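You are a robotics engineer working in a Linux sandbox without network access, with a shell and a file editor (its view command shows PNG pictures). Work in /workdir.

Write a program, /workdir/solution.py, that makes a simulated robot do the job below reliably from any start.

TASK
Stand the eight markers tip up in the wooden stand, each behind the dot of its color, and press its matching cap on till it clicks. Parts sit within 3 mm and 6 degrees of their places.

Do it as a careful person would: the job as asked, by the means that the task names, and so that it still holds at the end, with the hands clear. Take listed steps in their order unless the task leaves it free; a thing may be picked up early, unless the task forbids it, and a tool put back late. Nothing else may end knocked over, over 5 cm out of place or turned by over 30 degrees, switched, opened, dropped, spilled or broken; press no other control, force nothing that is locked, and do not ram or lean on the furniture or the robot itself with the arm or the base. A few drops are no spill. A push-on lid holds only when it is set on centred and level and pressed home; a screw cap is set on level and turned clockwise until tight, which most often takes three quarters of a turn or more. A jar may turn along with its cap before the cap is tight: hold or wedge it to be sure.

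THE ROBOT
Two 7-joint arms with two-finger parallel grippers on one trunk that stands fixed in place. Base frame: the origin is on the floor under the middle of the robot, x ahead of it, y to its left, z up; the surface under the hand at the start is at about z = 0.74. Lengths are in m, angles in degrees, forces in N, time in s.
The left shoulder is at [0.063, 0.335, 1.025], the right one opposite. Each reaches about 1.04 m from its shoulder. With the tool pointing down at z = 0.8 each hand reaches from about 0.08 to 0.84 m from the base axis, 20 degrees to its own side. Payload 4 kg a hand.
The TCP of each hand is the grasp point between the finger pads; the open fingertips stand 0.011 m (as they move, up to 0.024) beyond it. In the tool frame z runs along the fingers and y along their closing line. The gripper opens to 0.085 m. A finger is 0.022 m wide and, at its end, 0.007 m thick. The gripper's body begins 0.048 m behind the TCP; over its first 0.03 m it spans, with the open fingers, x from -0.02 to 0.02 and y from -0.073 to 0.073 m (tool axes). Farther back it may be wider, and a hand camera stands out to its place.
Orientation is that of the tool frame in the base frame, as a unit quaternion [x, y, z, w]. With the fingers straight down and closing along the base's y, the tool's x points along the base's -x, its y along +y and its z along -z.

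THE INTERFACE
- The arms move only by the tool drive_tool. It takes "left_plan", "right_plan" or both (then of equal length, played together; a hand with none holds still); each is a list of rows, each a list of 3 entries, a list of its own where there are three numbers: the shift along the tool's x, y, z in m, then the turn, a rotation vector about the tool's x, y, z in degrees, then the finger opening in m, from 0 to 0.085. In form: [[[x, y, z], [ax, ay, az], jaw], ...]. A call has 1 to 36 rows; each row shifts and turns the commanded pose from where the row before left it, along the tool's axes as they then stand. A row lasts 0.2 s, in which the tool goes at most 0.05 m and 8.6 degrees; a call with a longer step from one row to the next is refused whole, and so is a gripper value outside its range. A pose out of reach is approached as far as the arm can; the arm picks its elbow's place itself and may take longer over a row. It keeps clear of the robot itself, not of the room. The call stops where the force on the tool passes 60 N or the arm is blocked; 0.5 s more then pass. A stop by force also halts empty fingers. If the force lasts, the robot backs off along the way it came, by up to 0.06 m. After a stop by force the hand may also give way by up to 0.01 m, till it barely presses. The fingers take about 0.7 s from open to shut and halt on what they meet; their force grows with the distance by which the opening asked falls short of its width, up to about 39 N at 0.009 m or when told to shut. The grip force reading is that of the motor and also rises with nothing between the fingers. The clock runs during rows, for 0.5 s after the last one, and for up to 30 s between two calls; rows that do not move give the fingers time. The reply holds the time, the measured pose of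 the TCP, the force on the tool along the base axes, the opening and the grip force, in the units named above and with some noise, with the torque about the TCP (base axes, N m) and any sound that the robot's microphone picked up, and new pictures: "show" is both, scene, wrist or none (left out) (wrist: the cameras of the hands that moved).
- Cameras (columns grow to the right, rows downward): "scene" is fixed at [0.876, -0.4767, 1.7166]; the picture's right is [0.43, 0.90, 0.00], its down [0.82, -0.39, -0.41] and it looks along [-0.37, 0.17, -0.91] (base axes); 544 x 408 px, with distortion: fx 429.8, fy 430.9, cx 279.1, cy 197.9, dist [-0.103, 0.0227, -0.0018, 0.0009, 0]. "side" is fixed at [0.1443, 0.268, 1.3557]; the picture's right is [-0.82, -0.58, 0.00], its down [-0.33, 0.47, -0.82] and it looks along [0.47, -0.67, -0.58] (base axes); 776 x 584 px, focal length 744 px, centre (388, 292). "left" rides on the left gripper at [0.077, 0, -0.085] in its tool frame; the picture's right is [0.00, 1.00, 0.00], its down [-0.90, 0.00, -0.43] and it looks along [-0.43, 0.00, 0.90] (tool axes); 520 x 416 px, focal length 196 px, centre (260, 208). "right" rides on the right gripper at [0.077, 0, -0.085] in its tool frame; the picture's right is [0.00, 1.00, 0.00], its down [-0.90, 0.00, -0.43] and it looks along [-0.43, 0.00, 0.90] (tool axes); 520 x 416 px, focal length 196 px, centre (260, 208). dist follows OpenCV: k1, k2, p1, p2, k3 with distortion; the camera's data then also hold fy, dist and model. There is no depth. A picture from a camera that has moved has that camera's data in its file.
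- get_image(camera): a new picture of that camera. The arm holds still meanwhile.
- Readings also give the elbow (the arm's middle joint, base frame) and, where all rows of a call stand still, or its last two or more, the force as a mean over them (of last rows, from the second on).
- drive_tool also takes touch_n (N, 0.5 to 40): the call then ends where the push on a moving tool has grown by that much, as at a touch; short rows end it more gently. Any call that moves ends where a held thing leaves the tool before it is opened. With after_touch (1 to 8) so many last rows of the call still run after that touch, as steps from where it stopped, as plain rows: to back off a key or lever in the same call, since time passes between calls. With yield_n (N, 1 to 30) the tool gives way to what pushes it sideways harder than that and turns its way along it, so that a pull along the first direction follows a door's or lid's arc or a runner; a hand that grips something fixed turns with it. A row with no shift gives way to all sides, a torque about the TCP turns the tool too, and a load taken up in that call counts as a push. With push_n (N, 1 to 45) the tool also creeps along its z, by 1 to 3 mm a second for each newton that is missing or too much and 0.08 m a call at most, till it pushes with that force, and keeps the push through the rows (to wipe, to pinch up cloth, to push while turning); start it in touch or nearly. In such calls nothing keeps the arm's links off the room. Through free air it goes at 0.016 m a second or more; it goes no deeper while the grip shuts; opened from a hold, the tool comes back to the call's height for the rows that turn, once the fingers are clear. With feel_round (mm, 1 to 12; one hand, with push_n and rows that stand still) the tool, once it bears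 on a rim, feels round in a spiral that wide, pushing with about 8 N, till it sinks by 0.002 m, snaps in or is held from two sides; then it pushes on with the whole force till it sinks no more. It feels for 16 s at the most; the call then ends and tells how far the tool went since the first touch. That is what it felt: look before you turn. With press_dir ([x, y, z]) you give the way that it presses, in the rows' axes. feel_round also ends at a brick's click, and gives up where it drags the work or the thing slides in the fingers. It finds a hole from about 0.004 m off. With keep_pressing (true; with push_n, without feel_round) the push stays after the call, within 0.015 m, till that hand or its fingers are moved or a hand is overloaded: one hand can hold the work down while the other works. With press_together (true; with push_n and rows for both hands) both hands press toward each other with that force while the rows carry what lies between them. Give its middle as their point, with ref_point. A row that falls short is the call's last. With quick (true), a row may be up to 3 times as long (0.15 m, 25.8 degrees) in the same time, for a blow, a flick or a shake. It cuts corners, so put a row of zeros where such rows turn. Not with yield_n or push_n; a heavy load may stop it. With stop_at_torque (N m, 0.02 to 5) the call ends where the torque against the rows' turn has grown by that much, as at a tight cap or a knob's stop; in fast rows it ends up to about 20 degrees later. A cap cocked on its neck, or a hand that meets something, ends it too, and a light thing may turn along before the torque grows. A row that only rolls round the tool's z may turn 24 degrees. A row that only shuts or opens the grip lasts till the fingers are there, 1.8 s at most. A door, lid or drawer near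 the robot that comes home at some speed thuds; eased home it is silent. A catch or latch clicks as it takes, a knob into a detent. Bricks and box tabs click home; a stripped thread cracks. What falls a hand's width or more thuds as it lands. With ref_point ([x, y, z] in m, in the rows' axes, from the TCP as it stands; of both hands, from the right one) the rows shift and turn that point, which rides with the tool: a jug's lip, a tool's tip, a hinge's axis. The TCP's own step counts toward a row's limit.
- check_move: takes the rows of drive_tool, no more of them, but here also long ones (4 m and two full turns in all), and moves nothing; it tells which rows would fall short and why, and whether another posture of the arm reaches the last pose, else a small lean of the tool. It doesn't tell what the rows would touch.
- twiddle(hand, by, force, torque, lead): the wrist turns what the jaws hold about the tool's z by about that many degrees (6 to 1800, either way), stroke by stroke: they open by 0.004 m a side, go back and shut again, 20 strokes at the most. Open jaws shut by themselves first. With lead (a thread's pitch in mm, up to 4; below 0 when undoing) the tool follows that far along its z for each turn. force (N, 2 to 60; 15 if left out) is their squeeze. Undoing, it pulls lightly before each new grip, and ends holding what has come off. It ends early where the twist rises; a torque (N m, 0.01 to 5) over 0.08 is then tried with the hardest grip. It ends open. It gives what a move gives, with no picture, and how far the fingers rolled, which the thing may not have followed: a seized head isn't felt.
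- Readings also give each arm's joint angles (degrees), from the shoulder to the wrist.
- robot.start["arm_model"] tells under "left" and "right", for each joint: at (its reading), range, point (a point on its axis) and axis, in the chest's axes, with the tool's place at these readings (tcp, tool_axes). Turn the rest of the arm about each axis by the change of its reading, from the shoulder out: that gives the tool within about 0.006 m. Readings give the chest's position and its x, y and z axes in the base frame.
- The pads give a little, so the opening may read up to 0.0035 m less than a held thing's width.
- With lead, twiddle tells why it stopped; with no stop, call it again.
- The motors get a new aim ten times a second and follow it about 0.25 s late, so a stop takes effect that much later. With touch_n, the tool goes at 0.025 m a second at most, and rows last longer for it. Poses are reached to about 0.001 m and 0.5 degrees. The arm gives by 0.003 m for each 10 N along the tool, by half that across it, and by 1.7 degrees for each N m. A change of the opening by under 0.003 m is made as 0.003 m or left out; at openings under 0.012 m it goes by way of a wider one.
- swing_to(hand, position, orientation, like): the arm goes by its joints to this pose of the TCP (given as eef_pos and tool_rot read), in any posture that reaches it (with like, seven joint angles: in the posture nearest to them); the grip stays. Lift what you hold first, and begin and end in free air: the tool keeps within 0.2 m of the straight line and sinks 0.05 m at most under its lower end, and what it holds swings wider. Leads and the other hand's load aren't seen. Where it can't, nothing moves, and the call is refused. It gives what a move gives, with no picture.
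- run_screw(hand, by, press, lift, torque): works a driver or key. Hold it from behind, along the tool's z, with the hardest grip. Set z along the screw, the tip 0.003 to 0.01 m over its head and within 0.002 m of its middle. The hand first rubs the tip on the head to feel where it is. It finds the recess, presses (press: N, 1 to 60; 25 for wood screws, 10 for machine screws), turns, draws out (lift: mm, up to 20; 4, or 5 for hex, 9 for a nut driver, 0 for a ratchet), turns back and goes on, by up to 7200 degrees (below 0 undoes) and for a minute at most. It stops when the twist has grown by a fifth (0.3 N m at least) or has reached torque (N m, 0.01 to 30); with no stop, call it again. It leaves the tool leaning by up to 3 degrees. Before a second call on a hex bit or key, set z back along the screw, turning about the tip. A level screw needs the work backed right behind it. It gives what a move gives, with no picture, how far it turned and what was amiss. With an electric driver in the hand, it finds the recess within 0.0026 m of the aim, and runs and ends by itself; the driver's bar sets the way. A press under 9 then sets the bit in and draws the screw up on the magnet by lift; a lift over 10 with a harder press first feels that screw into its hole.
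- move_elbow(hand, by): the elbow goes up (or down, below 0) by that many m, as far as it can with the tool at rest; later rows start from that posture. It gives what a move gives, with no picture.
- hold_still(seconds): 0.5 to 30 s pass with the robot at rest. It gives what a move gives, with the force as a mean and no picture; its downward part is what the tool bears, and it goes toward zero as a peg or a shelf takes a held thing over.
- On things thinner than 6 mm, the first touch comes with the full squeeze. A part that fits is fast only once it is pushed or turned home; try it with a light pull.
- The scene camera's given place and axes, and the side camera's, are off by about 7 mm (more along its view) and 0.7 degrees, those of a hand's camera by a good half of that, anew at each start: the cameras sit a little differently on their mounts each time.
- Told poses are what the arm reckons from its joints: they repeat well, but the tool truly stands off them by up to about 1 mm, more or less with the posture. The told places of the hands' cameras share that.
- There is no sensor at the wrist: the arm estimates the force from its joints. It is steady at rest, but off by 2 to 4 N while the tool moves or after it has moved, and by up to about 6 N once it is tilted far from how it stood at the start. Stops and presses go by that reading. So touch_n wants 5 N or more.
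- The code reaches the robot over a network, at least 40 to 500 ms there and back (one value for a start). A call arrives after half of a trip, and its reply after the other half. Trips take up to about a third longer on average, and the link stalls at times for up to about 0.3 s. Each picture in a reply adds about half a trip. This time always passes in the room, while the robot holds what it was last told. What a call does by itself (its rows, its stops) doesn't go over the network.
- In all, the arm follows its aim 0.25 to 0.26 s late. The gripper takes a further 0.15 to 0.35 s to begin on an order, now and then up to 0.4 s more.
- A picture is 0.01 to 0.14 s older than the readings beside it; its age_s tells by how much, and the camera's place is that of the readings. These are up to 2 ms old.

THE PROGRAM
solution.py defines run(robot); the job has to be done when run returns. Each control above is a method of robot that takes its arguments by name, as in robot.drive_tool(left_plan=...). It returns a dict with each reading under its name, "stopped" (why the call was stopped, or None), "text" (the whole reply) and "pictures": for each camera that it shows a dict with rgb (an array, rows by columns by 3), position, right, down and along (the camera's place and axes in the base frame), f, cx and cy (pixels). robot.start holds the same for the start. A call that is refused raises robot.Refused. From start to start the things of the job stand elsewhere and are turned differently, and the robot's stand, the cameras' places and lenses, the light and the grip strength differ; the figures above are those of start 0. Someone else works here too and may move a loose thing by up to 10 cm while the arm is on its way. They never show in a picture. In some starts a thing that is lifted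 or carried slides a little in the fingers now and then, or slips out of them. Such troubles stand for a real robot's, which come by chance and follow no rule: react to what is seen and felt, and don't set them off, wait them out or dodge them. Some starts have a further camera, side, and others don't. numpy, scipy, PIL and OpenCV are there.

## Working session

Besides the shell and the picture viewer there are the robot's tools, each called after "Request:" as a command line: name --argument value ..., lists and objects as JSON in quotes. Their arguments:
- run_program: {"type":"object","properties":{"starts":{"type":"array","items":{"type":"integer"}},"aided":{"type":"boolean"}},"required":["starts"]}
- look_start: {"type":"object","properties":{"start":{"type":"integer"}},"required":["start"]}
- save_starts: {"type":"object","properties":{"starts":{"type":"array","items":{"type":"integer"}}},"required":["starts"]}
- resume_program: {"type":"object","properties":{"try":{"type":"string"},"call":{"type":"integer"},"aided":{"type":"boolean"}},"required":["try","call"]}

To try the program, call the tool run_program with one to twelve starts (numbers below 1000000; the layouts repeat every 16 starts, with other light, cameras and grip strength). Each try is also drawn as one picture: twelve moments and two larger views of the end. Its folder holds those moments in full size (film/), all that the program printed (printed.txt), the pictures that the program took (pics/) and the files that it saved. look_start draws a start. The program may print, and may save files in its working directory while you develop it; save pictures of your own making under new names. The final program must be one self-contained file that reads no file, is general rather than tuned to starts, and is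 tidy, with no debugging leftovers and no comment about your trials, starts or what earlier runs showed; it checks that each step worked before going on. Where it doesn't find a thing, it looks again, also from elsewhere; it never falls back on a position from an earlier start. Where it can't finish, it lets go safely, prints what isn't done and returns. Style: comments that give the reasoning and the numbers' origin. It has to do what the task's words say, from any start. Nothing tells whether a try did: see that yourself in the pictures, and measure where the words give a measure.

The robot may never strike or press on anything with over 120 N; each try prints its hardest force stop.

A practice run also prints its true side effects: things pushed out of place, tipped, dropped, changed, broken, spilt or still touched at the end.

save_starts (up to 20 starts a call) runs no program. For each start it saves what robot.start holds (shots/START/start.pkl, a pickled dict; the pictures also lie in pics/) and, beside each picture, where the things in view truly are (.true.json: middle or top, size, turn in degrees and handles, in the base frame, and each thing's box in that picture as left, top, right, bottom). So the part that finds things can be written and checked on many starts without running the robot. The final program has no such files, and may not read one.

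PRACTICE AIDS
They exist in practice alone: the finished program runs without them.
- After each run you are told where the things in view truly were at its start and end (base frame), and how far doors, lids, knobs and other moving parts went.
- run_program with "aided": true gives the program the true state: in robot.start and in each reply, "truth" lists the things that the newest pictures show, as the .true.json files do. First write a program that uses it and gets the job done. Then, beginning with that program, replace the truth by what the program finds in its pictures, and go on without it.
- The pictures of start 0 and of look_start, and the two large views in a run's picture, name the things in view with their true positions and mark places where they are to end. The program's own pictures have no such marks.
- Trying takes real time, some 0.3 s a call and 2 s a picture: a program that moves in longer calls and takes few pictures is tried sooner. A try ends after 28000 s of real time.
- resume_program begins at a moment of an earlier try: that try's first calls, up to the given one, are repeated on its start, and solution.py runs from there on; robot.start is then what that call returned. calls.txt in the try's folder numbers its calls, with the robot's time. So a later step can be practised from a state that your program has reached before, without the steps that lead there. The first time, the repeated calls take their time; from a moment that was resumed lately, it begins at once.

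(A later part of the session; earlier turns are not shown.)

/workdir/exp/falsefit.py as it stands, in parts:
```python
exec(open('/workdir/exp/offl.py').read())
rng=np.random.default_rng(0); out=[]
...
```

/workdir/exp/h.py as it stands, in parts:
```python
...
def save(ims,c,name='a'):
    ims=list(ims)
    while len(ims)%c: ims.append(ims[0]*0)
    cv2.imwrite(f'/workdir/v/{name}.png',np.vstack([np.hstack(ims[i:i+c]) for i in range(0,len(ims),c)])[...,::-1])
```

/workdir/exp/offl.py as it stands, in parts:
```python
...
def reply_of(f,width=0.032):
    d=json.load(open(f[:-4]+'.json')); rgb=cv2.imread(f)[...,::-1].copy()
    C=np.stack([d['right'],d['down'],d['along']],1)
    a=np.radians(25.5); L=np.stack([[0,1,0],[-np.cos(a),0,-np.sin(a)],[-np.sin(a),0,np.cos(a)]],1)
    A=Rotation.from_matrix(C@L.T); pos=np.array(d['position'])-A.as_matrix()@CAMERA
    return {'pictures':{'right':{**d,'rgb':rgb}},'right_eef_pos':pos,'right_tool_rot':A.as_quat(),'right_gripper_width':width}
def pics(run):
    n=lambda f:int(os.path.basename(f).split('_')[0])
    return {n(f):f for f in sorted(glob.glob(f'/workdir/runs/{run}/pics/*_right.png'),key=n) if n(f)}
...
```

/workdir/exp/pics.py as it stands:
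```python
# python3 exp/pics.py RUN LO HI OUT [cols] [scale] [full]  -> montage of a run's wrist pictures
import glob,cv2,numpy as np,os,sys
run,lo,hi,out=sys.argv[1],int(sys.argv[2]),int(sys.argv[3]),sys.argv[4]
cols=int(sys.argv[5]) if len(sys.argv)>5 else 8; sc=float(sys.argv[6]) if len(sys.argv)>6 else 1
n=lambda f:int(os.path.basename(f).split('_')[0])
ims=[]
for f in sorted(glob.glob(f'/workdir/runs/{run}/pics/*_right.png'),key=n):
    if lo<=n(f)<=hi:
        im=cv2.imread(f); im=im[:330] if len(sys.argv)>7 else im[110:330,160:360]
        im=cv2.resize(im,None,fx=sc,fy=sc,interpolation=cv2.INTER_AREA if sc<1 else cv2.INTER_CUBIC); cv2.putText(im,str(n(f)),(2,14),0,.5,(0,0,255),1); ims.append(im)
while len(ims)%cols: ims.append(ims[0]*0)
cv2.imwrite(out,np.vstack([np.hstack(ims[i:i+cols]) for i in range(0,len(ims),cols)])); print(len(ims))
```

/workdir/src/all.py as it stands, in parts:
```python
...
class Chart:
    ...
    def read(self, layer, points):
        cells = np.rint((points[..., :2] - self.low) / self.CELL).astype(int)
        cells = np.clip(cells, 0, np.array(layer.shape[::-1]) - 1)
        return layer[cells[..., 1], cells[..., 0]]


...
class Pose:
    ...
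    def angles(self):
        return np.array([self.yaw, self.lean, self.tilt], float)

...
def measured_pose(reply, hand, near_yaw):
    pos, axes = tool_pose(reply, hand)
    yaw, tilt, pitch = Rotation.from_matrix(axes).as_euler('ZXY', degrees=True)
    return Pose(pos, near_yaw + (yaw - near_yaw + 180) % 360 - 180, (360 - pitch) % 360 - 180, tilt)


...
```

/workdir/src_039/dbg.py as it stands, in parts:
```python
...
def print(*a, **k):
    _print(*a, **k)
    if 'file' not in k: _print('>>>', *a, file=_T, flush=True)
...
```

Request:
run_program --starts '[412,413,414,415,416,417,418,419,420,421,422,423]' --aided false

```text
start 412: the program ran to its end; ended at 906 s after 559 calls; force stops 0; side effects: none; picture: runs/042_start412/film.png
truly, at the start (base frame, m): marker stand middle [0.543, -0.358, 0.756], turned -72.0 degrees; red marker middle [0.593, -0.108, 0.76], turned -90.0 degrees; orange marker middle [0.593, -0.611, 0.76], turned -90.0 degrees; yellow marker middle [0.593, -0.014, 0.76], turned -90.0 degrees; green marker middle [0.593, -0.155, 0.76], turned -90.0 degrees; blue marker middle [0.593, -0.658, 0.76], turned -90.0 degrees; purple marker middle [0.593, -0.061, 0.76], turned -90.0 degrees; brown marker middle [0.593, -0.705, 0.76], turned -90.0 degrees; black marker middle [0.593, -0.564, 0.76], turned -90.0 degrees; red marker cap middle [0.691, -0.423, 0.759], turned -111.0 degrees; orange marker cap middle [0.713, -0.277, 0.759], turned -91.0 degrees; yellow marker cap middle [0.727, -0.356, 0.759], turned -89.0 degrees; green marker cap middle [0.713, -0.488, 0.759], turned -69.0 degrees; blue marker cap middle [0.658, -0.202, 0.759], turned -90.0 degrees; purple marker cap middle [0.656, -0.511, 0.759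], turned -58.0 degrees; brown marker cap middle [0.648, -0.304, 0.759], turned -116.0 degrees
truly, at the end (base frame, m): marker stand middle [0.543, -0.358, 0.756], turned -72.0 degrees; red marker middle [0.512, -0.236, 0.807], turned -33.0 degrees; orange marker middle [0.523, -0.27, 0.807], turned -31.0 degrees; yellow marker middle [0.534, -0.304, 0.807], turned -71.0 degrees; green marker middle [0.545, -0.338, 0.807], turned -18.0 degrees; blue marker middle [0.556, -0.372, 0.807], turned -33.0 degrees; purple marker middle [0.567, -0.407, 0.807], turned -87.0 degrees; brown marker middle [0.578, -0.441, 0.807], turned -33.0 degrees; black marker middle [0.588, -0.475, 0.807], turned -36.0 degrees; red marker cap middle [0.512, -0.236, 0.86], turned -109.0 degrees; orange marker cap middle [0.523, -0.27, 0.86], turned -91.0 degrees; yellow marker cap middle [0.534, -0.304, 0.86], turned -103.0 degrees; green marker cap middle [0.545, -0.338, 0.86], turned -69.0 degrees; blue marker cap middle [0.556, -0.372, 0.86], turned -90.0 degrees; purple marker cap middle [0.567, -0.407, 0.86], turned -89.0 degrees; brown marker cap middle [0.578, -0.441, 0.86], turned -116.0 degrees
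yellow marker: it is not as it was
purple marker: it is not as it was
All eight markers stand, with their caps on.

start 413: the program ran to its end; ended at 1229 s after 603 calls; force stops 0; side effects: none; picture: runs/042_start413/film.png
truly, at the start (base frame, m): marker stand middle [0.572, -0.362, 0.756], turned -101.0 degrees; red marker middle [0.593, -0.108, 0.76], turned -90.0 degrees; orange marker middle [0.593, -0.611, 0.76], turned -90.0 degrees; yellow marker middle [0.593, -0.014, 0.76], turned -90.0 degrees; green marker middle [0.593, -0.155, 0.76], turned -90.0 degrees; blue marker middle [0.593, -0.658, 0.76], turned -90.0 degrees; purple marker middle [0.593, -0.061, 0.76], turned -90.0 degrees; brown marker middle [0.593, -0.705, 0.76], turned -90.0 degrees; black marker middle [0.593, -0.564, 0.76], turned -90.0 degrees; red marker cap middle [0.676, -0.425, 0.759], turned -109.0 degrees; orange marker cap middle [0.679, -0.224, 0.759], turned -70.0 degrees; yellow marker cap middle [0.721, -0.394, 0.759], turned -100.0 degrees; green marker cap middle [0.739, -0.534, 0.759], turned -108.0 degrees; blue marker cap middle [0.746, -0.222, 0.759], turned -67.0 degrees; purple marker cap middle [0.679, -0.484, 0.749], turned -45.0 degrees; brown marker cap middle [0.673, -0.318, 0.759], turned -65.0 degrees
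truly, at the end (base frame, m): marker stand middle [0.572, -0.362, 0.756], turned -101.0 degrees; red marker middle [0.605, -0.24, 0.807], turned -48.0 degrees; orange marker middle [0.598, -0.276, 0.807], turned -21.0 degrees; yellow marker middle [0.591, -0.31, 0.807], turned -22.0 degrees; green marker middle [0.584, -0.346, 0.807], turned -34.0 degrees; blue marker middle [0.576, -0.382, 0.807], turned -34.0 degrees; purple marker middle [0.57, -0.417, 0.807], turned -30.0 degrees; brown marker middle [0.563, -0.452, 0.807], turned -34.0 degrees; black marker middle [0.556, -0.487, 0.807], turned -86.0 degrees; red marker cap middle [0.605, -0.24, 0.86], turned -109.0 degrees; orange marker cap middle [0.598, -0.276, 0.86], turned -71.0 degrees; yellow marker cap middle [0.591, -0.31, 0.86], turned -102.0 degrees; green marker cap middle [0.584, -0.346, 0.86], turned -153.0 degrees; blue marker cap middle [0.576, -0.382, 0.86], turned -67.0 degrees; purple marker cap middle [0.57, -0.417, 0.86], turned -116.0 degrees; brown marker cap middle [0.563, -0.452, 0.86], turned -125.0 degrees
All eight markers stand, with their caps on.

start 414: the program ran to its end; ended at 1057 s after 634 calls; force stops 0; side effects: none; picture: runs/042_start414/film.png
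truly, at the start (base frame, m): marker stand middle [0.56, -0.377, 0.756], turned 94.0 degrees; red marker middle [0.593, -0.108, 0.76], turned -90.0 degrees; orange marker middle [0.593, -0.611, 0.76], turned -90.0 degrees; yellow marker middle [0.593, -0.014, 0.76], turned -90.0 degrees; green marker middle [0.593, -0.155, 0.76], turned -90.0 degrees; blue marker middle [0.593, -0.658, 0.76], turned -90.0 degrees; purple marker middle [0.593, -0.061, 0.76], turned -90.0 degrees; brown marker middle [0.593, -0.705, 0.76], turned -90.0 degrees; black marker middle [0.593, -0.564, 0.76], turned -90.0 degrees; red marker cap middle [0.629, -0.453, 0.759], turned -98.0 degrees; orange marker cap middle [0.663, -0.226, 0.759], turned -126.0 degrees; yellow marker cap middle [0.673, -0.346, 0.759], turned -72.0 degrees; green marker cap middle [0.69, -0.584, 0.749], turned 171.0 degrees; blue marker cap middle [0.681, -0.159, 0.749], turned -7.0 degrees; purple marker cap middle [0.7, -0.434, 0.759], turned -110.0 degrees; brown marker cap middle [0.675, -0.299, 0.759], turned -118.0 degrees
truly, at the end (base frame, m): marker stand middle [0.56, -0.377, 0.756], turned 94.0 degrees; red marker middle [0.562, -0.504, 0.807], turned -35.0 degrees; orange marker middle [0.558, -0.467, 0.807], turned -33.0 degrees; yellow marker middle [0.556, -0.431, 0.807], turned -33.0 degrees; green marker middle [0.553, -0.395, 0.807], turned -62.0 degrees; blue marker middle [0.55, -0.359, 0.807], turned -34.0 degrees; purple marker middle [0.548, -0.324, 0.807], turned -21.0 degrees; brown marker middle [0.545, -0.288, 0.807], turned -19.0 degrees; black marker middle [0.542, -0.252, 0.807], turned -18.0 degrees; red marker cap middle [0.562, -0.504, 0.86], turned 167.0 degrees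; orange marker cap middle [0.558, -0.467, 0.86], turned -136.0 degrees; yellow marker cap middle [0.556, -0.431, 0.86], turned -87.0 degrees; green marker cap middle [0.553, -0.395, 0.86], turned -103.0 degrees; blue marker cap middle [0.55, -0.359, 0.86], turned -76.0 degrees; purple marker cap middle [0.548, -0.324, 0.86], turned -134.0 degrees; brown marker cap middle [0.545, -0.288, 0.86], turned -134.0 degrees
All eight markers stand, with their caps on.

start 415: the program ran to its end; ended at 1156 s after 629 calls; force stops 0; side effects: none; picture: runs/042_start415/film.png
truly, at the start (base frame, m): marker stand middle [0.511, -0.358, 0.756], turned -107.0 degrees; red marker middle [0.593, -0.108, 0.76], turned -90.0 degrees; orange marker middle [0.593, -0.611, 0.76], turned -90.0 degrees; yellow marker middle [0.593, -0.014, 0.76], turned -90.0 degrees; green marker middle [0.593, -0.155, 0.76], turned -90.0 degrees; blue marker middle [0.593, -0.658, 0.76], turned -90.0 degrees; purple marker middle [0.593, -0.061, 0.76], turned -90.0 degrees; brown marker middle [0.593, -0.705, 0.76], turned -90.0 degrees; black marker middle [0.593, -0.564, 0.76], turned -90.0 degrees; red marker cap middle [0.627, -0.32, 0.759], turned -69.0 degrees; orange marker cap middle [0.678, -0.231, 0.759], turned -107.0 degrees; yellow marker cap middle [0.688, -0.424, 0.759], turned -103.0 degrees; green marker cap middle [0.614, -0.479, 0.759], turned -110.0 degrees; blue marker cap middle [0.714, -0.159, 0.759], turned -77.0 degrees; purple marker cap middle [0.635, -0.431, 0.759], turned -112.0 degrees; brown marker cap middle [0.701, -0.342, 0.759], turned -114.0 degrees
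truly, at the end (base frame, m): marker stand middle [0.512, -0.358, 0.756], turned -107.0 degrees; red marker middle [0.556, -0.24, 0.807], turned -17.0 degrees; orange marker middle [0.546, -0.274, 0.807], turned -19.0 degrees; yellow marker middle [0.535, -0.309, 0.807], turned -46.0 degrees; green marker middle [0.525, -0.343, 0.807], turned -54.0 degrees; blue marker middle [0.514, -0.377, 0.807], turned -32.0 degrees; purple marker middle [0.504, -0.412, 0.807], turned -34.0 degrees; brown marker middle [0.493, -0.447, 0.807], turned -34.0 degrees; black marker middle [0.482, -0.481, 0.807], turned -35.0 degrees; red marker cap middle [0.556, -0.24, 0.86], turned -76.0 degrees; orange marker cap middle [0.546, -0.274, 0.86], turned -151.0 degrees; yellow marker cap middle [0.535, -0.309, 0.86], turned -118.0 degrees; green marker cap middle [0.525, -0.343, 0.86], turned -126.0 degrees; blue marker cap middle [0.514, -0.377, 0.86], turned -91.0 degrees; purple marker cap middle [0.504, -0.412, 0.86], turned -133.0 degrees; brown marker cap middle [0.493, -0.447, 0.86], turned -130.0 degrees
orange cap: the orange cap slipped out
All eight markers stand, with their caps on.

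start 416: the program ran to its end; ended at 1091 s after 621 calls; force stops 0; side effects: none; picture: runs/042_start416/film.png
truly, at the start (base frame, m): marker stand middle [0.585, -0.375, 0.756], turned -88.0 degrees; red marker middle [0.593, -0.108, 0.76], turned -90.0 degrees; orange marker middle [0.593, -0.611, 0.76], turned -90.0 degrees; yellow marker middle [0.593, -0.014, 0.76], turned -90.0 degrees; green marker middle [0.593, -0.155, 0.76], turned -90.0 degrees; blue marker middle [0.593, -0.658, 0.76], turned -90.0 degrees; purple marker middle [0.593, -0.061, 0.76], turned -90.0 degrees; brown marker middle [0.593, -0.705, 0.76], turned -90.0 degrees; black marker middle [0.593, -0.564, 0.76], turned -90.0 degrees; red marker cap middle [0.719, -0.404, 0.749], turned 23.0 degrees; orange marker cap middle [0.722, -0.226, 0.759], turned -78.0 degrees; yellow marker cap middle [0.711, -0.346, 0.759], turned -92.0 degrees; green marker cap middle [0.724, -0.511, 0.759], turned -72.0 degrees; blue marker cap middle [0.705, -0.308, 0.759], turned -109.0 degrees; purple marker cap middle [0.667, -0.492, 0.749], turned 142.0 degrees; brown marker cap middle [0.683, -0.242, 0.759], turned -108.0 degrees
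truly, at the end (base frame, m): marker stand middle [0.586, -0.375, 0.756], turned -88.0 degrees; red marker middle [0.59, -0.249, 0.807], turned -48.0 degrees; orange marker middle [0.591, -0.285, 0.807], turned -18.0 degrees; yellow marker middle [0.592, -0.321, 0.807], turned -69.0 degrees; green marker middle [0.593, -0.357, 0.807], turned -60.0 degrees; blue marker middle [0.594, -0.393, 0.807], turned -35.0 degrees; purple marker middle [0.595, -0.429, 0.807], turned -34.0 degrees; brown marker middle [0.596, -0.465, 0.807], turned -32.0 degrees; black marker middle [0.597, -0.501, 0.807], turned -35.0 degrees; red marker cap middle [0.59, -0.249, 0.86], turned -92.0 degrees; orange marker cap middle [0.591, -0.285, 0.86], turned -77.0 degrees; yellow marker cap middle [0.592, -0.321, 0.86], turned -106.0 degrees; green marker cap middle [0.593, -0.357, 0.86], turned -86.0 degrees; blue marker cap middle [0.594, -0.393, 0.86], turned -124.0 degrees; purple marker cap middle [0.595, -0.429, 0.86], turned -45.0 degrees; brown marker cap middle [0.596, -0.465, 0.86], turned -108.0 degrees
All eight markers stand, with their caps on.

start 417: the program ran to its end; ended at 950 s after 570 calls; force stops 0; side effects: none; picture: runs/042_start417/film.png
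truly, at the start (base frame, m): marker stand middle [0.594, -0.367, 0.756], turned -92.0 degrees; red marker middle [0.593, -0.108, 0.76], turned -90.0 degrees; orange marker middle [0.593, -0.611, 0.76], turned -90.0 degrees; yellow marker middle [0.593, -0.014, 0.76], turned -90.0 degrees; green marker middle [0.593, -0.155, 0.76], turned -90.0 degrees; blue marker middle [0.593, -0.658, 0.76], turned -90.0 degrees; purple marker middle [0.593, -0.061, 0.76], turned -90.0 degrees; brown marker middle [0.593, -0.705, 0.76], turned -90.0 degrees; black marker middle [0.593, -0.564, 0.76], turned -90.0 degrees; red marker cap middle [0.674, -0.442, 0.759], turned -98.0 degrees; orange marker cap middle [0.717, -0.269, 0.749], turned -144.0 degrees; yellow marker cap middle [0.72, -0.365, 0.759], turned -81.0 degrees; green marker cap middle [0.712, -0.465, 0.759], turned -81.0 degrees; blue marker cap middle [0.726, -0.172, 0.759], turned -72.0 degrees; purple marker cap middle [0.66, -0.513, 0.759], turned -83.0 degrees; brown marker cap middle [0.726, -0.318, 0.759], turned -113.0 degrees
truly, at the end (base frame, m): marker stand middle [0.594, -0.367, 0.756], turned -92.0 degrees; red marker middle [0.606, -0.241, 0.807], turned -50.0 degrees; orange marker middle [0.605, -0.277, 0.807], turned -48.0 degrees; yellow marker middle [0.604, -0.313, 0.807], turned -46.0 degrees; green marker middle [0.603, -0.349, 0.807], turned -35.0 degrees; blue marker middle [0.602, -0.385, 0.807], turned -33.0 degrees; purple marker middle [0.601, -0.421, 0.807], turned -70.0 degrees; brown marker middle [0.6, -0.457, 0.807], turned -63.0 degrees; black marker middle [0.599, -0.493, 0.807], turned -33.0 degrees; red marker cap middle [0.606, -0.241, 0.86], turned -172.0 degrees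; orange marker cap middle [0.605, -0.277, 0.86], turned -92.0 degrees; yellow marker cap middle [0.604, -0.313, 0.86], turned -80.0 degrees; green marker cap middle [0.603, -0.349, 0.86], turned -103.0 degrees; blue marker cap middle [0.602, -0.385, 0.86], turned -87.0 degrees; purple marker cap middle [0.601, -0.421, 0.86], turned -140.0 degrees; brown marker cap middle [0.6, -0.457, 0.86], turned -129.0 degrees
All eight markers stand, with their caps on.

start 418: the program ran to its end; ended at 1329 s after 678 calls; force stops 0; side effects: none; picture: runs/042_start418/film.png
truly, at the start (base frame, m): marker stand middle [0.574, -0.372, 0.756], turned -95.0 degrees; red marker middle [0.593, -0.108, 0.76], turned -90.0 degrees; orange marker middle [0.593, -0.611, 0.76], turned -90.0 degrees; yellow marker middle [0.593, -0.014, 0.76], turned -90.0 degrees; green marker middle [0.593, -0.155, 0.76], turned -90.0 degrees; blue marker middle [0.593, -0.658, 0.76], turned -90.0 degrees; purple marker middle [0.593, -0.061, 0.76], turned -90.0 degrees; brown marker middle [0.593, -0.705, 0.76], turned -90.0 degrees; black marker middle [0.593, -0.564, 0.76], turned -90.0 degrees; red marker cap middle [0.676, -0.43, 0.759], turned -93.0 degrees; orange marker cap middle [0.659, -0.232, 0.749], turned -33.0 degrees; yellow marker cap middle [0.655, -0.338, 0.759], turned -98.0 degrees; green marker cap middle [0.671, -0.524, 0.759], turned -84.0 degrees; blue marker cap middle [0.655, -0.187, 0.759], turned -92.0 degrees; purple marker cap middle [0.652, -0.474, 0.749], turned -116.0 degrees; brown marker cap middle [0.651, -0.283, 0.759], turned -91.0 degrees
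truly, at the end (base frame, m): marker stand middle [0.574, -0.372, 0.756], turned -95.0 degrees; red marker middle [0.593, -0.248, 0.807], turned -70.0 degrees; orange marker middle [0.59, -0.283, 0.807], turned -18.0 degrees; yellow marker middle [0.587, -0.318, 0.807], turned -18.0 degrees; green marker middle [0.584, -0.355, 0.807], turned -74.0 degrees; blue marker middle [0.58, -0.391, 0.807], turned -33.0 degrees; purple marker middle [0.578, -0.427, 0.807], turned -86.0 degrees; brown marker middle [0.574, -0.462, 0.807], turned -33.0 degrees; black marker middle [0.571, -0.499, 0.807], turned -43.0 degrees; red marker cap middle [0.593, -0.248, 0.86], turned -94.0 degrees; orange marker cap middle [0.59, -0.283, 0.86], turned -58.0 degrees; yellow marker cap middle [0.587, -0.318, 0.86], turned -173.0 degrees; green marker cap middle [0.584, -0.355, 0.86], turned -84.0 degrees; blue marker cap middle [0.58, -0.391, 0.86], turned -106.0 degrees; purple marker cap middle [0.578, -0.427, 0.86], turned -73.0 degrees; brown marker cap middle [0.574, -0.462, 0.86], turned 149.0 degrees
red marker: it is not as it was
purple marker: it is not as it was
brown cap: it is gone
brown cap: it is gone
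All eight markers stand, with their caps on.

start 419: the program ran to its end; ended at 1306 s after 724 calls; force stops 0; side effects: none; picture: runs/042_start419/film.png
truly, at the start (base frame, m): marker stand middle [0.526, -0.399, 0.756], turned -101.0 degrees; red marker middle [0.593, -0.158, 0.76], turned -90.0 degrees; orange marker middle [0.593, -0.661, 0.76], turned -90.0 degrees; yellow marker middle [0.593, -0.064, 0.76], turned -90.0 degrees; green marker middle [0.593, -0.205, 0.76], turned -90.0 degrees; blue marker middle [0.593, -0.708, 0.76], turned -90.0 degrees; purple marker middle [0.593, -0.111, 0.76], turned -90.0 degrees; brown marker middle [0.593, -0.755, 0.76], turned -90.0 degrees; black marker middle [0.593, -0.614, 0.76], turned -90.0 degrees; red marker cap middle [0.639, -0.485, 0.759], turned -84.0 degrees; orange marker cap middle [0.626, -0.262, 0.759], turned -111.0 degrees; yellow marker cap middle [0.681, -0.395, 0.759], turned -74.0 degrees; green marker cap middle [0.729, -0.48, 0.749], turned 23.0 degrees; blue marker cap middle [0.621, -0.317, 0.749], turned -7.0 degrees; purple marker cap middle [0.637, -0.577, 0.759], turned -66.0 degrees; brown marker cap middle [0.731, -0.4, 0.749], turned 136.0 degrees
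truly, at the end (base frame, m): marker stand middle [0.526, -0.399, 0.756], turned -101.0 degrees; red marker middle [0.557, -0.277, 0.807], turned -45.0 degrees; orange marker middle [0.55, -0.313, 0.807], turned -16.0 degrees; yellow marker middle [0.544, -0.348, 0.807], turned -19.0 degrees; green marker middle [0.537, -0.383, 0.807], turned -33.0 degrees; blue marker middle [0.53, -0.419, 0.807], turned -33.0 degrees; purple marker middle [0.524, -0.454, 0.807], turned -61.0 degrees; brown marker middle [0.517, -0.49, 0.807], turned -35.0 degrees; black marker middle [0.51, -0.525, 0.807], turned -59.0 degrees; red marker cap middle [0.557, -0.277, 0.86], turned -100.0 degrees; orange marker cap middle [0.55, -0.313, 0.86], turned -105.0 degrees; yellow marker cap middle [0.544, -0.348, 0.86], turned -44.0 degrees; green marker cap middle [0.537, -0.383, 0.86], turned -119.0 degrees; blue marker cap middle [0.53, -0.419, 0.86], turned -88.0 degrees; purple marker cap middle [0.524, -0.454, 0.86], turned -67.0 degrees; brown marker cap middle [0.517, -0.49, 0.86], turned -135.0 degrees
brown cap: it is gone
All eight markers stand, with their caps on.

start 420: the program ran to its end; ended at 1139 s after 666 calls; force stops 0; side effects: none; picture: runs/042_start420/film.png
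truly, at the start (base frame, m): marker stand middle [0.511, -0.369, 0.756], turned -77.0 degrees; red marker middle [0.593, -0.108, 0.76], turned -90.0 degrees; orange marker middle [0.593, -0.611, 0.76], turned -90.0 degrees; yellow marker middle [0.593, -0.014, 0.76], turned -90.0 degrees; green marker middle [0.593, -0.155, 0.76], turned -90.0 degrees; blue marker middle [0.593, -0.658, 0.76], turned -90.0 degrees; purple marker middle [0.593, -0.061, 0.76], turned -90.0 degrees; brown marker middle [0.593, -0.705, 0.76], turned -90.0 degrees; black marker middle [0.593, -0.564, 0.76], turned -90.0 degrees; red marker cap middle [0.625, -0.406, 0.759], turned -121.0 degrees; orange marker cap middle [0.605, -0.235, 0.749], turned -91.0 degrees; yellow marker cap middle [0.625, -0.309, 0.759], turned -80.0 degrees; green marker cap middle [0.751, -0.542, 0.749], turned -180.0 degrees; blue marker cap middle [0.696, -0.223, 0.759], turned -54.0 degrees; purple marker cap middle [0.614, -0.512, 0.759], turned -93.0 degrees; brown marker cap middle [0.649, -0.236, 0.759], turned -62.0 degrees
truly, at the end (base frame, m): marker stand middle [0.511, -0.369, 0.756], turned -77.0 degrees; red marker middle [0.491, -0.244, 0.807], turned -4.0 degrees; orange marker middle [0.499, -0.28, 0.807], turned -19.0 degrees; yellow marker middle [0.506, -0.315, 0.807], turned -42.0 degrees; green marker middle [0.515, -0.35, 0.807], turned -54.0 degrees; blue marker middle [0.522, -0.385, 0.807], turned -68.0 degrees; purple marker middle [0.53, -0.42, 0.807], turned -28.0 degrees; brown marker middle [0.538, -0.456, 0.807], turned -32.0 degrees; black marker middle [0.546, -0.49, 0.807], turned -43.0 degrees; red marker cap middle [0.491, -0.244, 0.86], turned -121.0 degrees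; orange marker cap middle [0.499, -0.28, 0.86], turned -75.0 degrees; yellow marker cap middle [0.506, -0.315, 0.86], turned -89.0 degrees; green marker cap middle [0.515, -0.35, 0.86], turned -90.0 degrees; blue marker cap middle [0.522, -0.385, 0.86], turned -57.0 degrees; purple marker cap middle [0.53, -0.42, 0.86], turned -121.0 degrees; brown marker cap middle [0.538, -0.456, 0.86], turned -61.0 degrees
orange cap: the orange cap slipped out
All eight markers stand, with their caps on.

start 421: the program ran to its end; ended at 1144 s after 586 calls; force stops 0; side effects: none; picture: runs/042_start421/film.png
truly, at the start (base frame, m): marker stand middle [0.617, -0.376, 0.756], turned -92.0 degrees; red marker middle [0.693, -0.108, 0.76], turned -90.0 degrees; orange marker middle [0.693, -0.611, 0.76], turned -90.0 degrees; yellow marker middle [0.693, -0.014, 0.76], turned -90.0 degrees; green marker middle [0.693, -0.155, 0.76], turned -90.0 degrees; blue marker middle [0.693, -0.658, 0.76], turned -90.0 degrees; purple marker middle [0.693, -0.061, 0.76], turned -90.0 degrees; brown marker middle [0.693, -0.705, 0.76], turned -90.0 degrees; black marker middle [0.693, -0.564, 0.76], turned -90.0 degrees; red marker cap middle [0.72, -0.311, 0.759], turned -64.0 degrees; orange marker cap middle [0.702, -0.219, 0.759], turned -108.0 degrees; yellow marker cap middle [0.741, -0.432, 0.759], turned -84.0 degrees; green marker cap middle [0.778, -0.561, 0.759], turned -91.0 degrees; blue marker cap middle [0.756, -0.224, 0.759], turned -101.0 degrees; purple marker cap middle [0.763, -0.493, 0.749], turned -137.0 degrees; brown marker cap middle [0.719, -0.378, 0.759], turned -126.0 degrees
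truly, at the end (base frame, m): marker stand middle [0.618, -0.376, 0.756], turned -93.0 degrees; red marker middle [0.631, -0.25, 0.807], turned -71.0 degrees; orange marker middle [0.63, -0.286, 0.807], turned -18.0 degrees; yellow marker middle [0.629, -0.322, 0.807], turned -77.0 degrees; green marker middle [0.627, -0.359, 0.807], turned -32.0 degrees; blue marker middle [0.625, -0.395, 0.807], turned -60.0 degrees; purple marker middle [0.623, -0.43, 0.807], turned -65.0 degrees; brown marker middle [0.621, -0.467, 0.807], turned -61.0 degrees; black marker middle [0.62, -0.503, 0.807], turned -63.0 degrees; red marker cap middle [0.631, -0.25, 0.86], turned -78.0 degrees; orange marker cap middle [0.63, -0.286, 0.86], turned -123.0 degrees; yellow marker cap middle [0.629, -0.322, 0.86], turned -100.0 degrees; green marker cap middle [0.627, -0.359, 0.86], turned -152.0 degrees; blue marker cap middle [0.625, -0.395, 0.86], turned -115.0 degrees; purple marker cap middle [0.623, -0.43, 0.86], turned -88.0 degrees; brown marker cap middle [0.621, -0.467, 0.86], turned -140.0 degrees
red marker: it is not as it was
All eight markers stand, with their caps on.

start 422: the program ran to its end; ended at 1294 s after 687 calls; force stops 0; side effects: none; picture: runs/042_start422/film.png
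truly, at the start (base frame, m): marker stand middle [0.576, -0.339, 0.756], turned -90.0 degrees; red marker middle [0.593, -0.108, 0.76], turned -90.0 degrees; orange marker middle [0.593, -0.611, 0.76], turned -90.0 degrees; yellow marker middle [0.593, -0.014, 0.76], turned -90.0 degrees; green marker middle [0.593, -0.155, 0.76], turned -90.0 degrees; blue marker middle [0.593, -0.658, 0.76], turned -90.0 degrees; purple marker middle [0.593, -0.061, 0.76], turned -90.0 degrees; brown marker middle [0.593, -0.705, 0.76], turned -90.0 degrees; black marker middle [0.593, -0.564, 0.76], turned -90.0 degrees; red marker cap middle [0.684, -0.434, 0.749], turned -45.0 degrees; orange marker cap middle [0.662, -0.247, 0.759], turned -101.0 degrees; yellow marker cap middle [0.711, -0.383, 0.759], turned -110.0 degrees; green marker cap middle [0.611, -0.521, 0.749], turned 174.0 degrees; blue marker cap middle [0.682, -0.158, 0.759], turned -116.0 degrees; purple marker cap middle [0.664, -0.509, 0.759], turned -121.0 degrees; brown marker cap middle [0.705, -0.34, 0.759], turned -118.0 degrees
truly, at the end (base frame, m): marker stand middle [0.499, -0.375, 0.756], turned -90.0 degrees; red marker middle [0.507, -0.249, 0.807], turned -18.0 degrees; orange marker middle [0.507, -0.285, 0.807], turned -19.0 degrees; yellow marker middle [0.507, -0.321, 0.807], turned -26.0 degrees; green marker middle [0.507, -0.357, 0.807], turned -46.0 degrees; blue marker middle [0.507, -0.393, 0.807], turned -34.0 degrees; purple marker middle [0.507, -0.428, 0.807], turned -33.0 degrees; brown marker middle [0.507, -0.464, 0.807], turned -33.0 degrees; black marker middle [0.507, -0.5, 0.807], turned -105.0 degrees; red marker cap middle [0.507, -0.249, 0.86], turned -97.0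 degrees; orange marker cap middle [0.507, -0.285, 0.86], turned -133.0 degrees; yellow marker cap middle [0.507, -0.321, 0.86], turned -110.0 degrees; green marker cap middle [0.507, -0.357, 0.86], turned -42.0 degrees; blue marker cap middle [0.507, -0.393, 0.86], turned -133.0 degrees; purple marker cap middle [0.507, -0.428, 0.86], turned -135.0 degrees; brown marker cap middle [0.507, -0.464, 0.86], turned -133.0 degrees
black marker: the black marker slipped out
All eight markers stand, with their caps on.

start 423: the program ran to its end; ended at 1144 s after 627 calls; force stops 0; side effects: none; picture: runs/042_start423/film.png
truly, at the start (base frame, m): marker stand middle [0.555, -0.338, 0.756], turned -93.0 degrees; red marker middle [0.593, -0.108, 0.76], turned -90.0 degrees; orange marker middle [0.593, -0.611, 0.76], turned -90.0 degrees; yellow marker middle [0.593, -0.014, 0.76], turned -90.0 degrees; green marker middle [0.593, -0.155, 0.76], turned -90.0 degrees; blue marker middle [0.593, -0.658, 0.76], turned -90.0 degrees; purple marker middle [0.593, -0.061, 0.76], turned -90.0 degrees; brown marker middle [0.593, -0.705, 0.76], turned -90.0 degrees; black marker middle [0.593, -0.564, 0.76], turned -90.0 degrees; red marker cap middle [0.694, -0.424, 0.759], turned -95.0 degrees; orange marker cap middle [0.726, -0.248, 0.749], turned 80.0 degrees; yellow marker cap middle [0.63, -0.243, 0.749], turned 3.0 degrees; green marker cap middle [0.639, -0.434, 0.759], turned -105.0 degrees; blue marker cap middle [0.722, -0.165, 0.759], turned -84.0 degrees; purple marker cap middle [0.636, -0.503, 0.759], turned -83.0 degrees; brown marker cap middle [0.712, -0.343, 0.759], turned -96.0 degrees
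truly, at the end (base frame, m): marker stand middle [0.556, -0.338, 0.756], turned -93.0 degrees; red marker middle [0.57, -0.212, 0.807], turned -18.0 degrees; orange marker middle [0.568, -0.248, 0.807], turned -19.0 degrees; yellow marker middle [0.566, -0.284, 0.807], turned -51.0 degrees; green marker middle [0.564, -0.32, 0.807], turned -50.0 degrees; blue marker middle [0.563, -0.356, 0.807], turned -35.0 degrees; purple marker middle [0.561, -0.392, 0.807], turned -34.0 degrees; brown marker middle [0.559, -0.428, 0.807], turned -40.0 degrees; black marker middle [0.558, -0.464, 0.807], turned -59.0 degrees; red marker cap middle [0.57, -0.212, 0.86], turned -96.0 degrees; orange marker cap middle [0.568, -0.248, 0.86], turned -119.0 degrees; yellow marker cap middle [0.566, -0.284, 0.86], turned -118.0 degrees; green marker cap middle [0.564, -0.32, 0.86], turned -105.0 degrees; blue marker cap middle [0.563, -0.356, 0.86], turned -100.0 degrees; purple marker cap middle [0.561, -0.392, 0.86], turned -99.0 degrees; brown marker cap middle [0.559, -0.428, 0.86], turned -111.0 degrees
orange cap: it is not as it was
All eight markers stand, with their caps on.
```

```bash
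cd /workdir && python - <<'E'
from PIL import Image, ImageDraw
import glob,os
n=lambda f:int(os.path.basename(f).split('_')[0])
ims=[]
for s in range(412,424):
    fs=sorted(glob.glob(f'runs/042_start{s}/pics/*right.png'),key=n)
    f=fs[-1] if s==414 else fs[-2]
    im=Image.open(f).convert('RGB').crop((110,90,410,290)).resize((450,300),Image.LANCZOS)
    ImageDraw.Draw(im).text((6,6),str(s),fill=(255,255,0)); ims.append(im)
W=Image.new('RGB',(1350,1200))
for i,im in enumerate(ims): W.paste(im,((i%3)*450,(i//3)*300))
W.save('exp/final_ends_042.png')
exec(open('/workdir/exp/offl.py').read())
for run in ('042_start422','042_start418','042_start419'):
    P=pics(run); print(run)
    ns=list(P)
    if run.endswith('422'):
        for k in ns[:19]:
            p=measured_pose(reply_of(P[k]),'right',90); print(' ',k,(p.pos*1e3).round().astype(int).tolist(),p.angles.round().astype(int).tolist(),end=';')
    else:
        print('  surveys at',[k for k in ns if abs(reply_of(P[k])['right_eef_pos'][2]-1.0)<0.004])
E
python exp/pics.py 042_start422 1 62 v/b.png 5 0.55 full
```

```text
042_start422
  4 [548, -699, 999] [90, 0, 0];  6 [548, -514, 999] [90, 0, 0];  9 [547, -330, 999] [90, 0, 0];  11 [547, -144, 998] [90, 0, 0];  14 [549, 40, 999] [90, 0, 0];  17 [531, -338, 833] [180, -10, 0];  20 [576, -275, 819] [90, -25, 0];  22 [576, -299, 841] [90, -1, 0];  25 [573, -344, 849] [70, 35, 0];  28 [614, -395, 842] [0, 0, 0];  30 [614, -285, 840] [0, 0, 0];  33 [397, 40, 999] [90, 0, 0];  35 [399, -144, 999] [90, 0, 0];  38 [398, -329, 998] [90, 0, 0];  40 [398, -514, 998] [90, 0, 0];  43 [399, -699, 998] [90, 0, 0];  46 [452, -376, 834] [180, -10, 0];  49 [497, -311, 819] [90, -25, 0];  51 [497, -337, 841] [90, 0, 0];042_start418
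  surveys at [4, 6, 9, 11, 14, 648, 650, 652, 654, 656, 668, 670, 673, 675, 677]
042_start419
  surveys at [4, 6, 9, 11, 14, 165, 167, 170, 172, 174]
25
```

View /workdir/exp/final_ends_042.png

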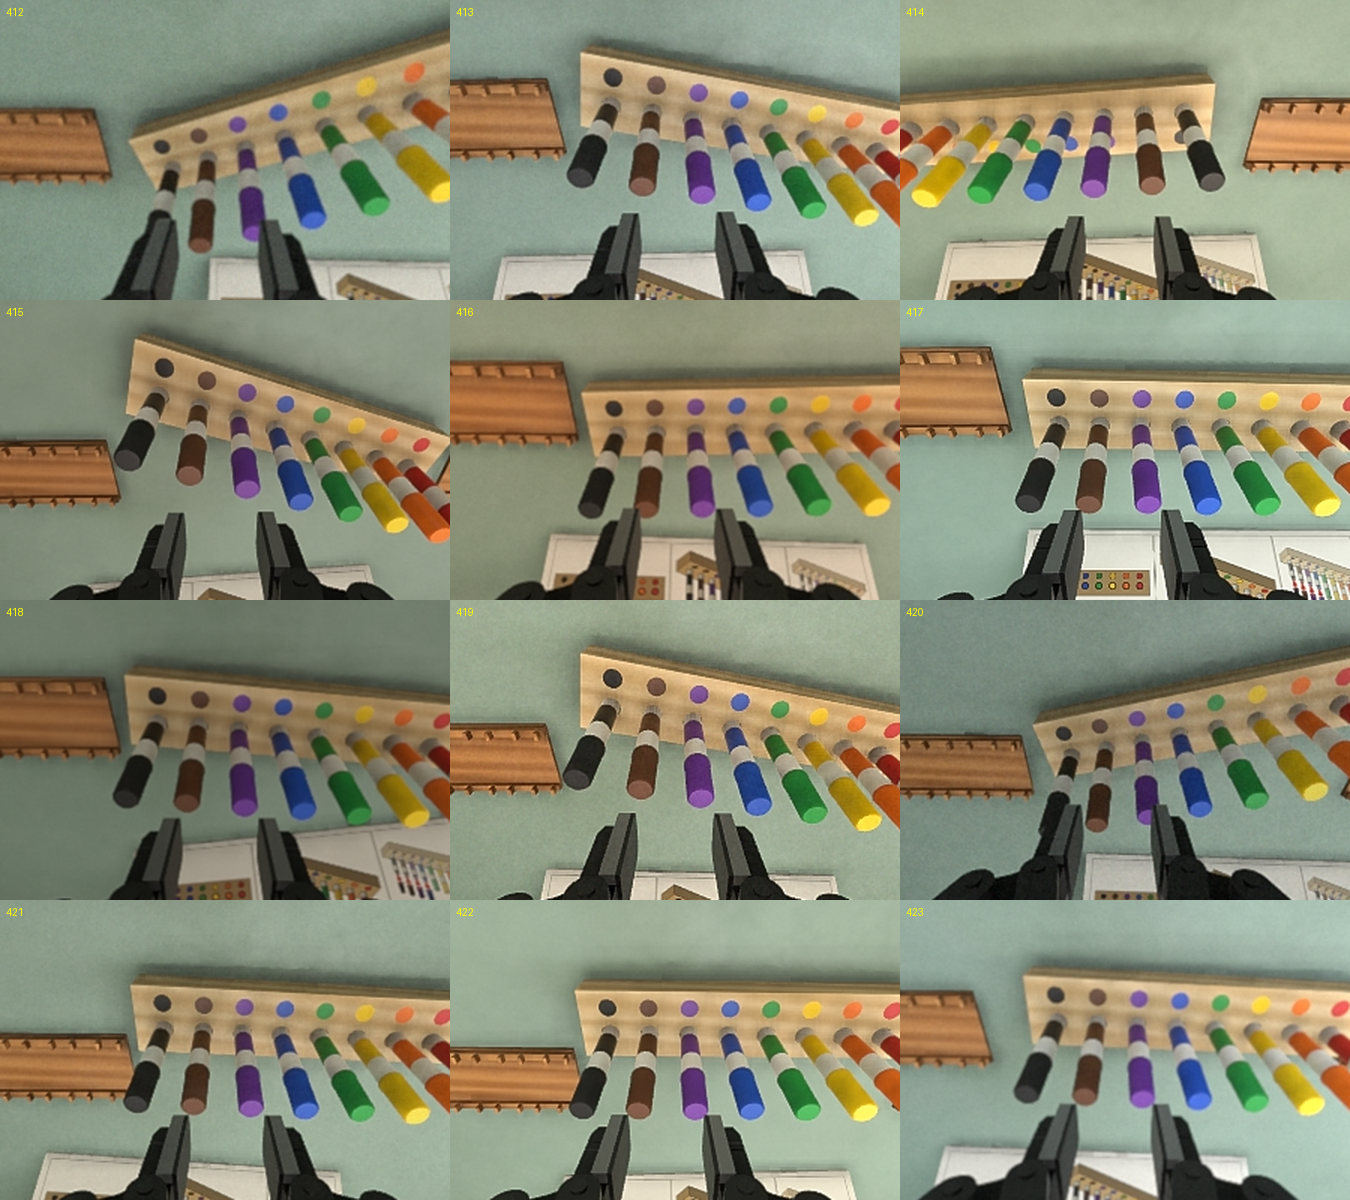

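View /workdir/v/b.png

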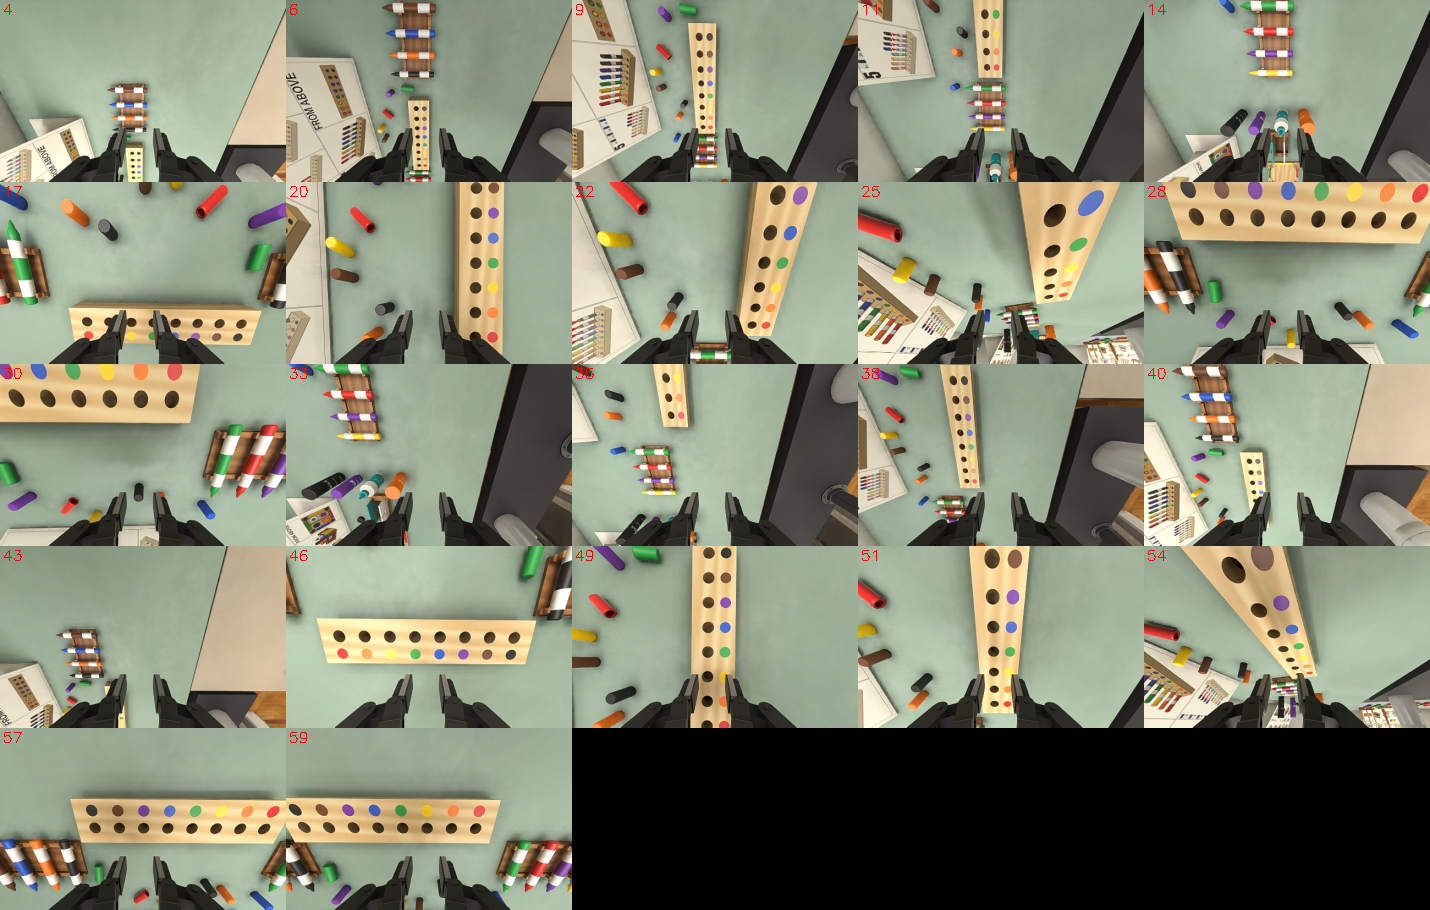

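```bash
cd /workdir && python - <<'E'
from PIL import Image, ImageDraw
import glob,os
n=lambda f:int(os.path.basename(f).split('_')[0])
ims=[]
def add(f,box,t):
    im=Image.open(f).convert('RGB').crop(box).resize((390,300),Image.LANCZOS); ImageDraw.Draw(im).text((6,6),t,fill=(255,255,0)); ims.append(im)
for s in (412,420):
    add(sorted(glob.glob(f'runs/042_start{s}/pics/*right.png'),key=n)[-1],(0,120,234,300),str(s))
for s,lo,hi in (418,634,646),(418,657,667),(418,678,686),(419,152,163):
    for f in sorted(glob.glob(f'runs/042_start{s}/pics/*right.png'),key=n):
        if lo<=n(f)<=hi: add(f,(130,110,390,310),f'{s} {n(f)}')
W=Image.new('RGB',(1560,300*((len(ims)+3)//4)))
for i,im in enumerate(ims): W.paste(im,((i%4)*390,(i//4)*300))
W.save('v/b.png'); print(len(ims))
E
```

```text
17
```

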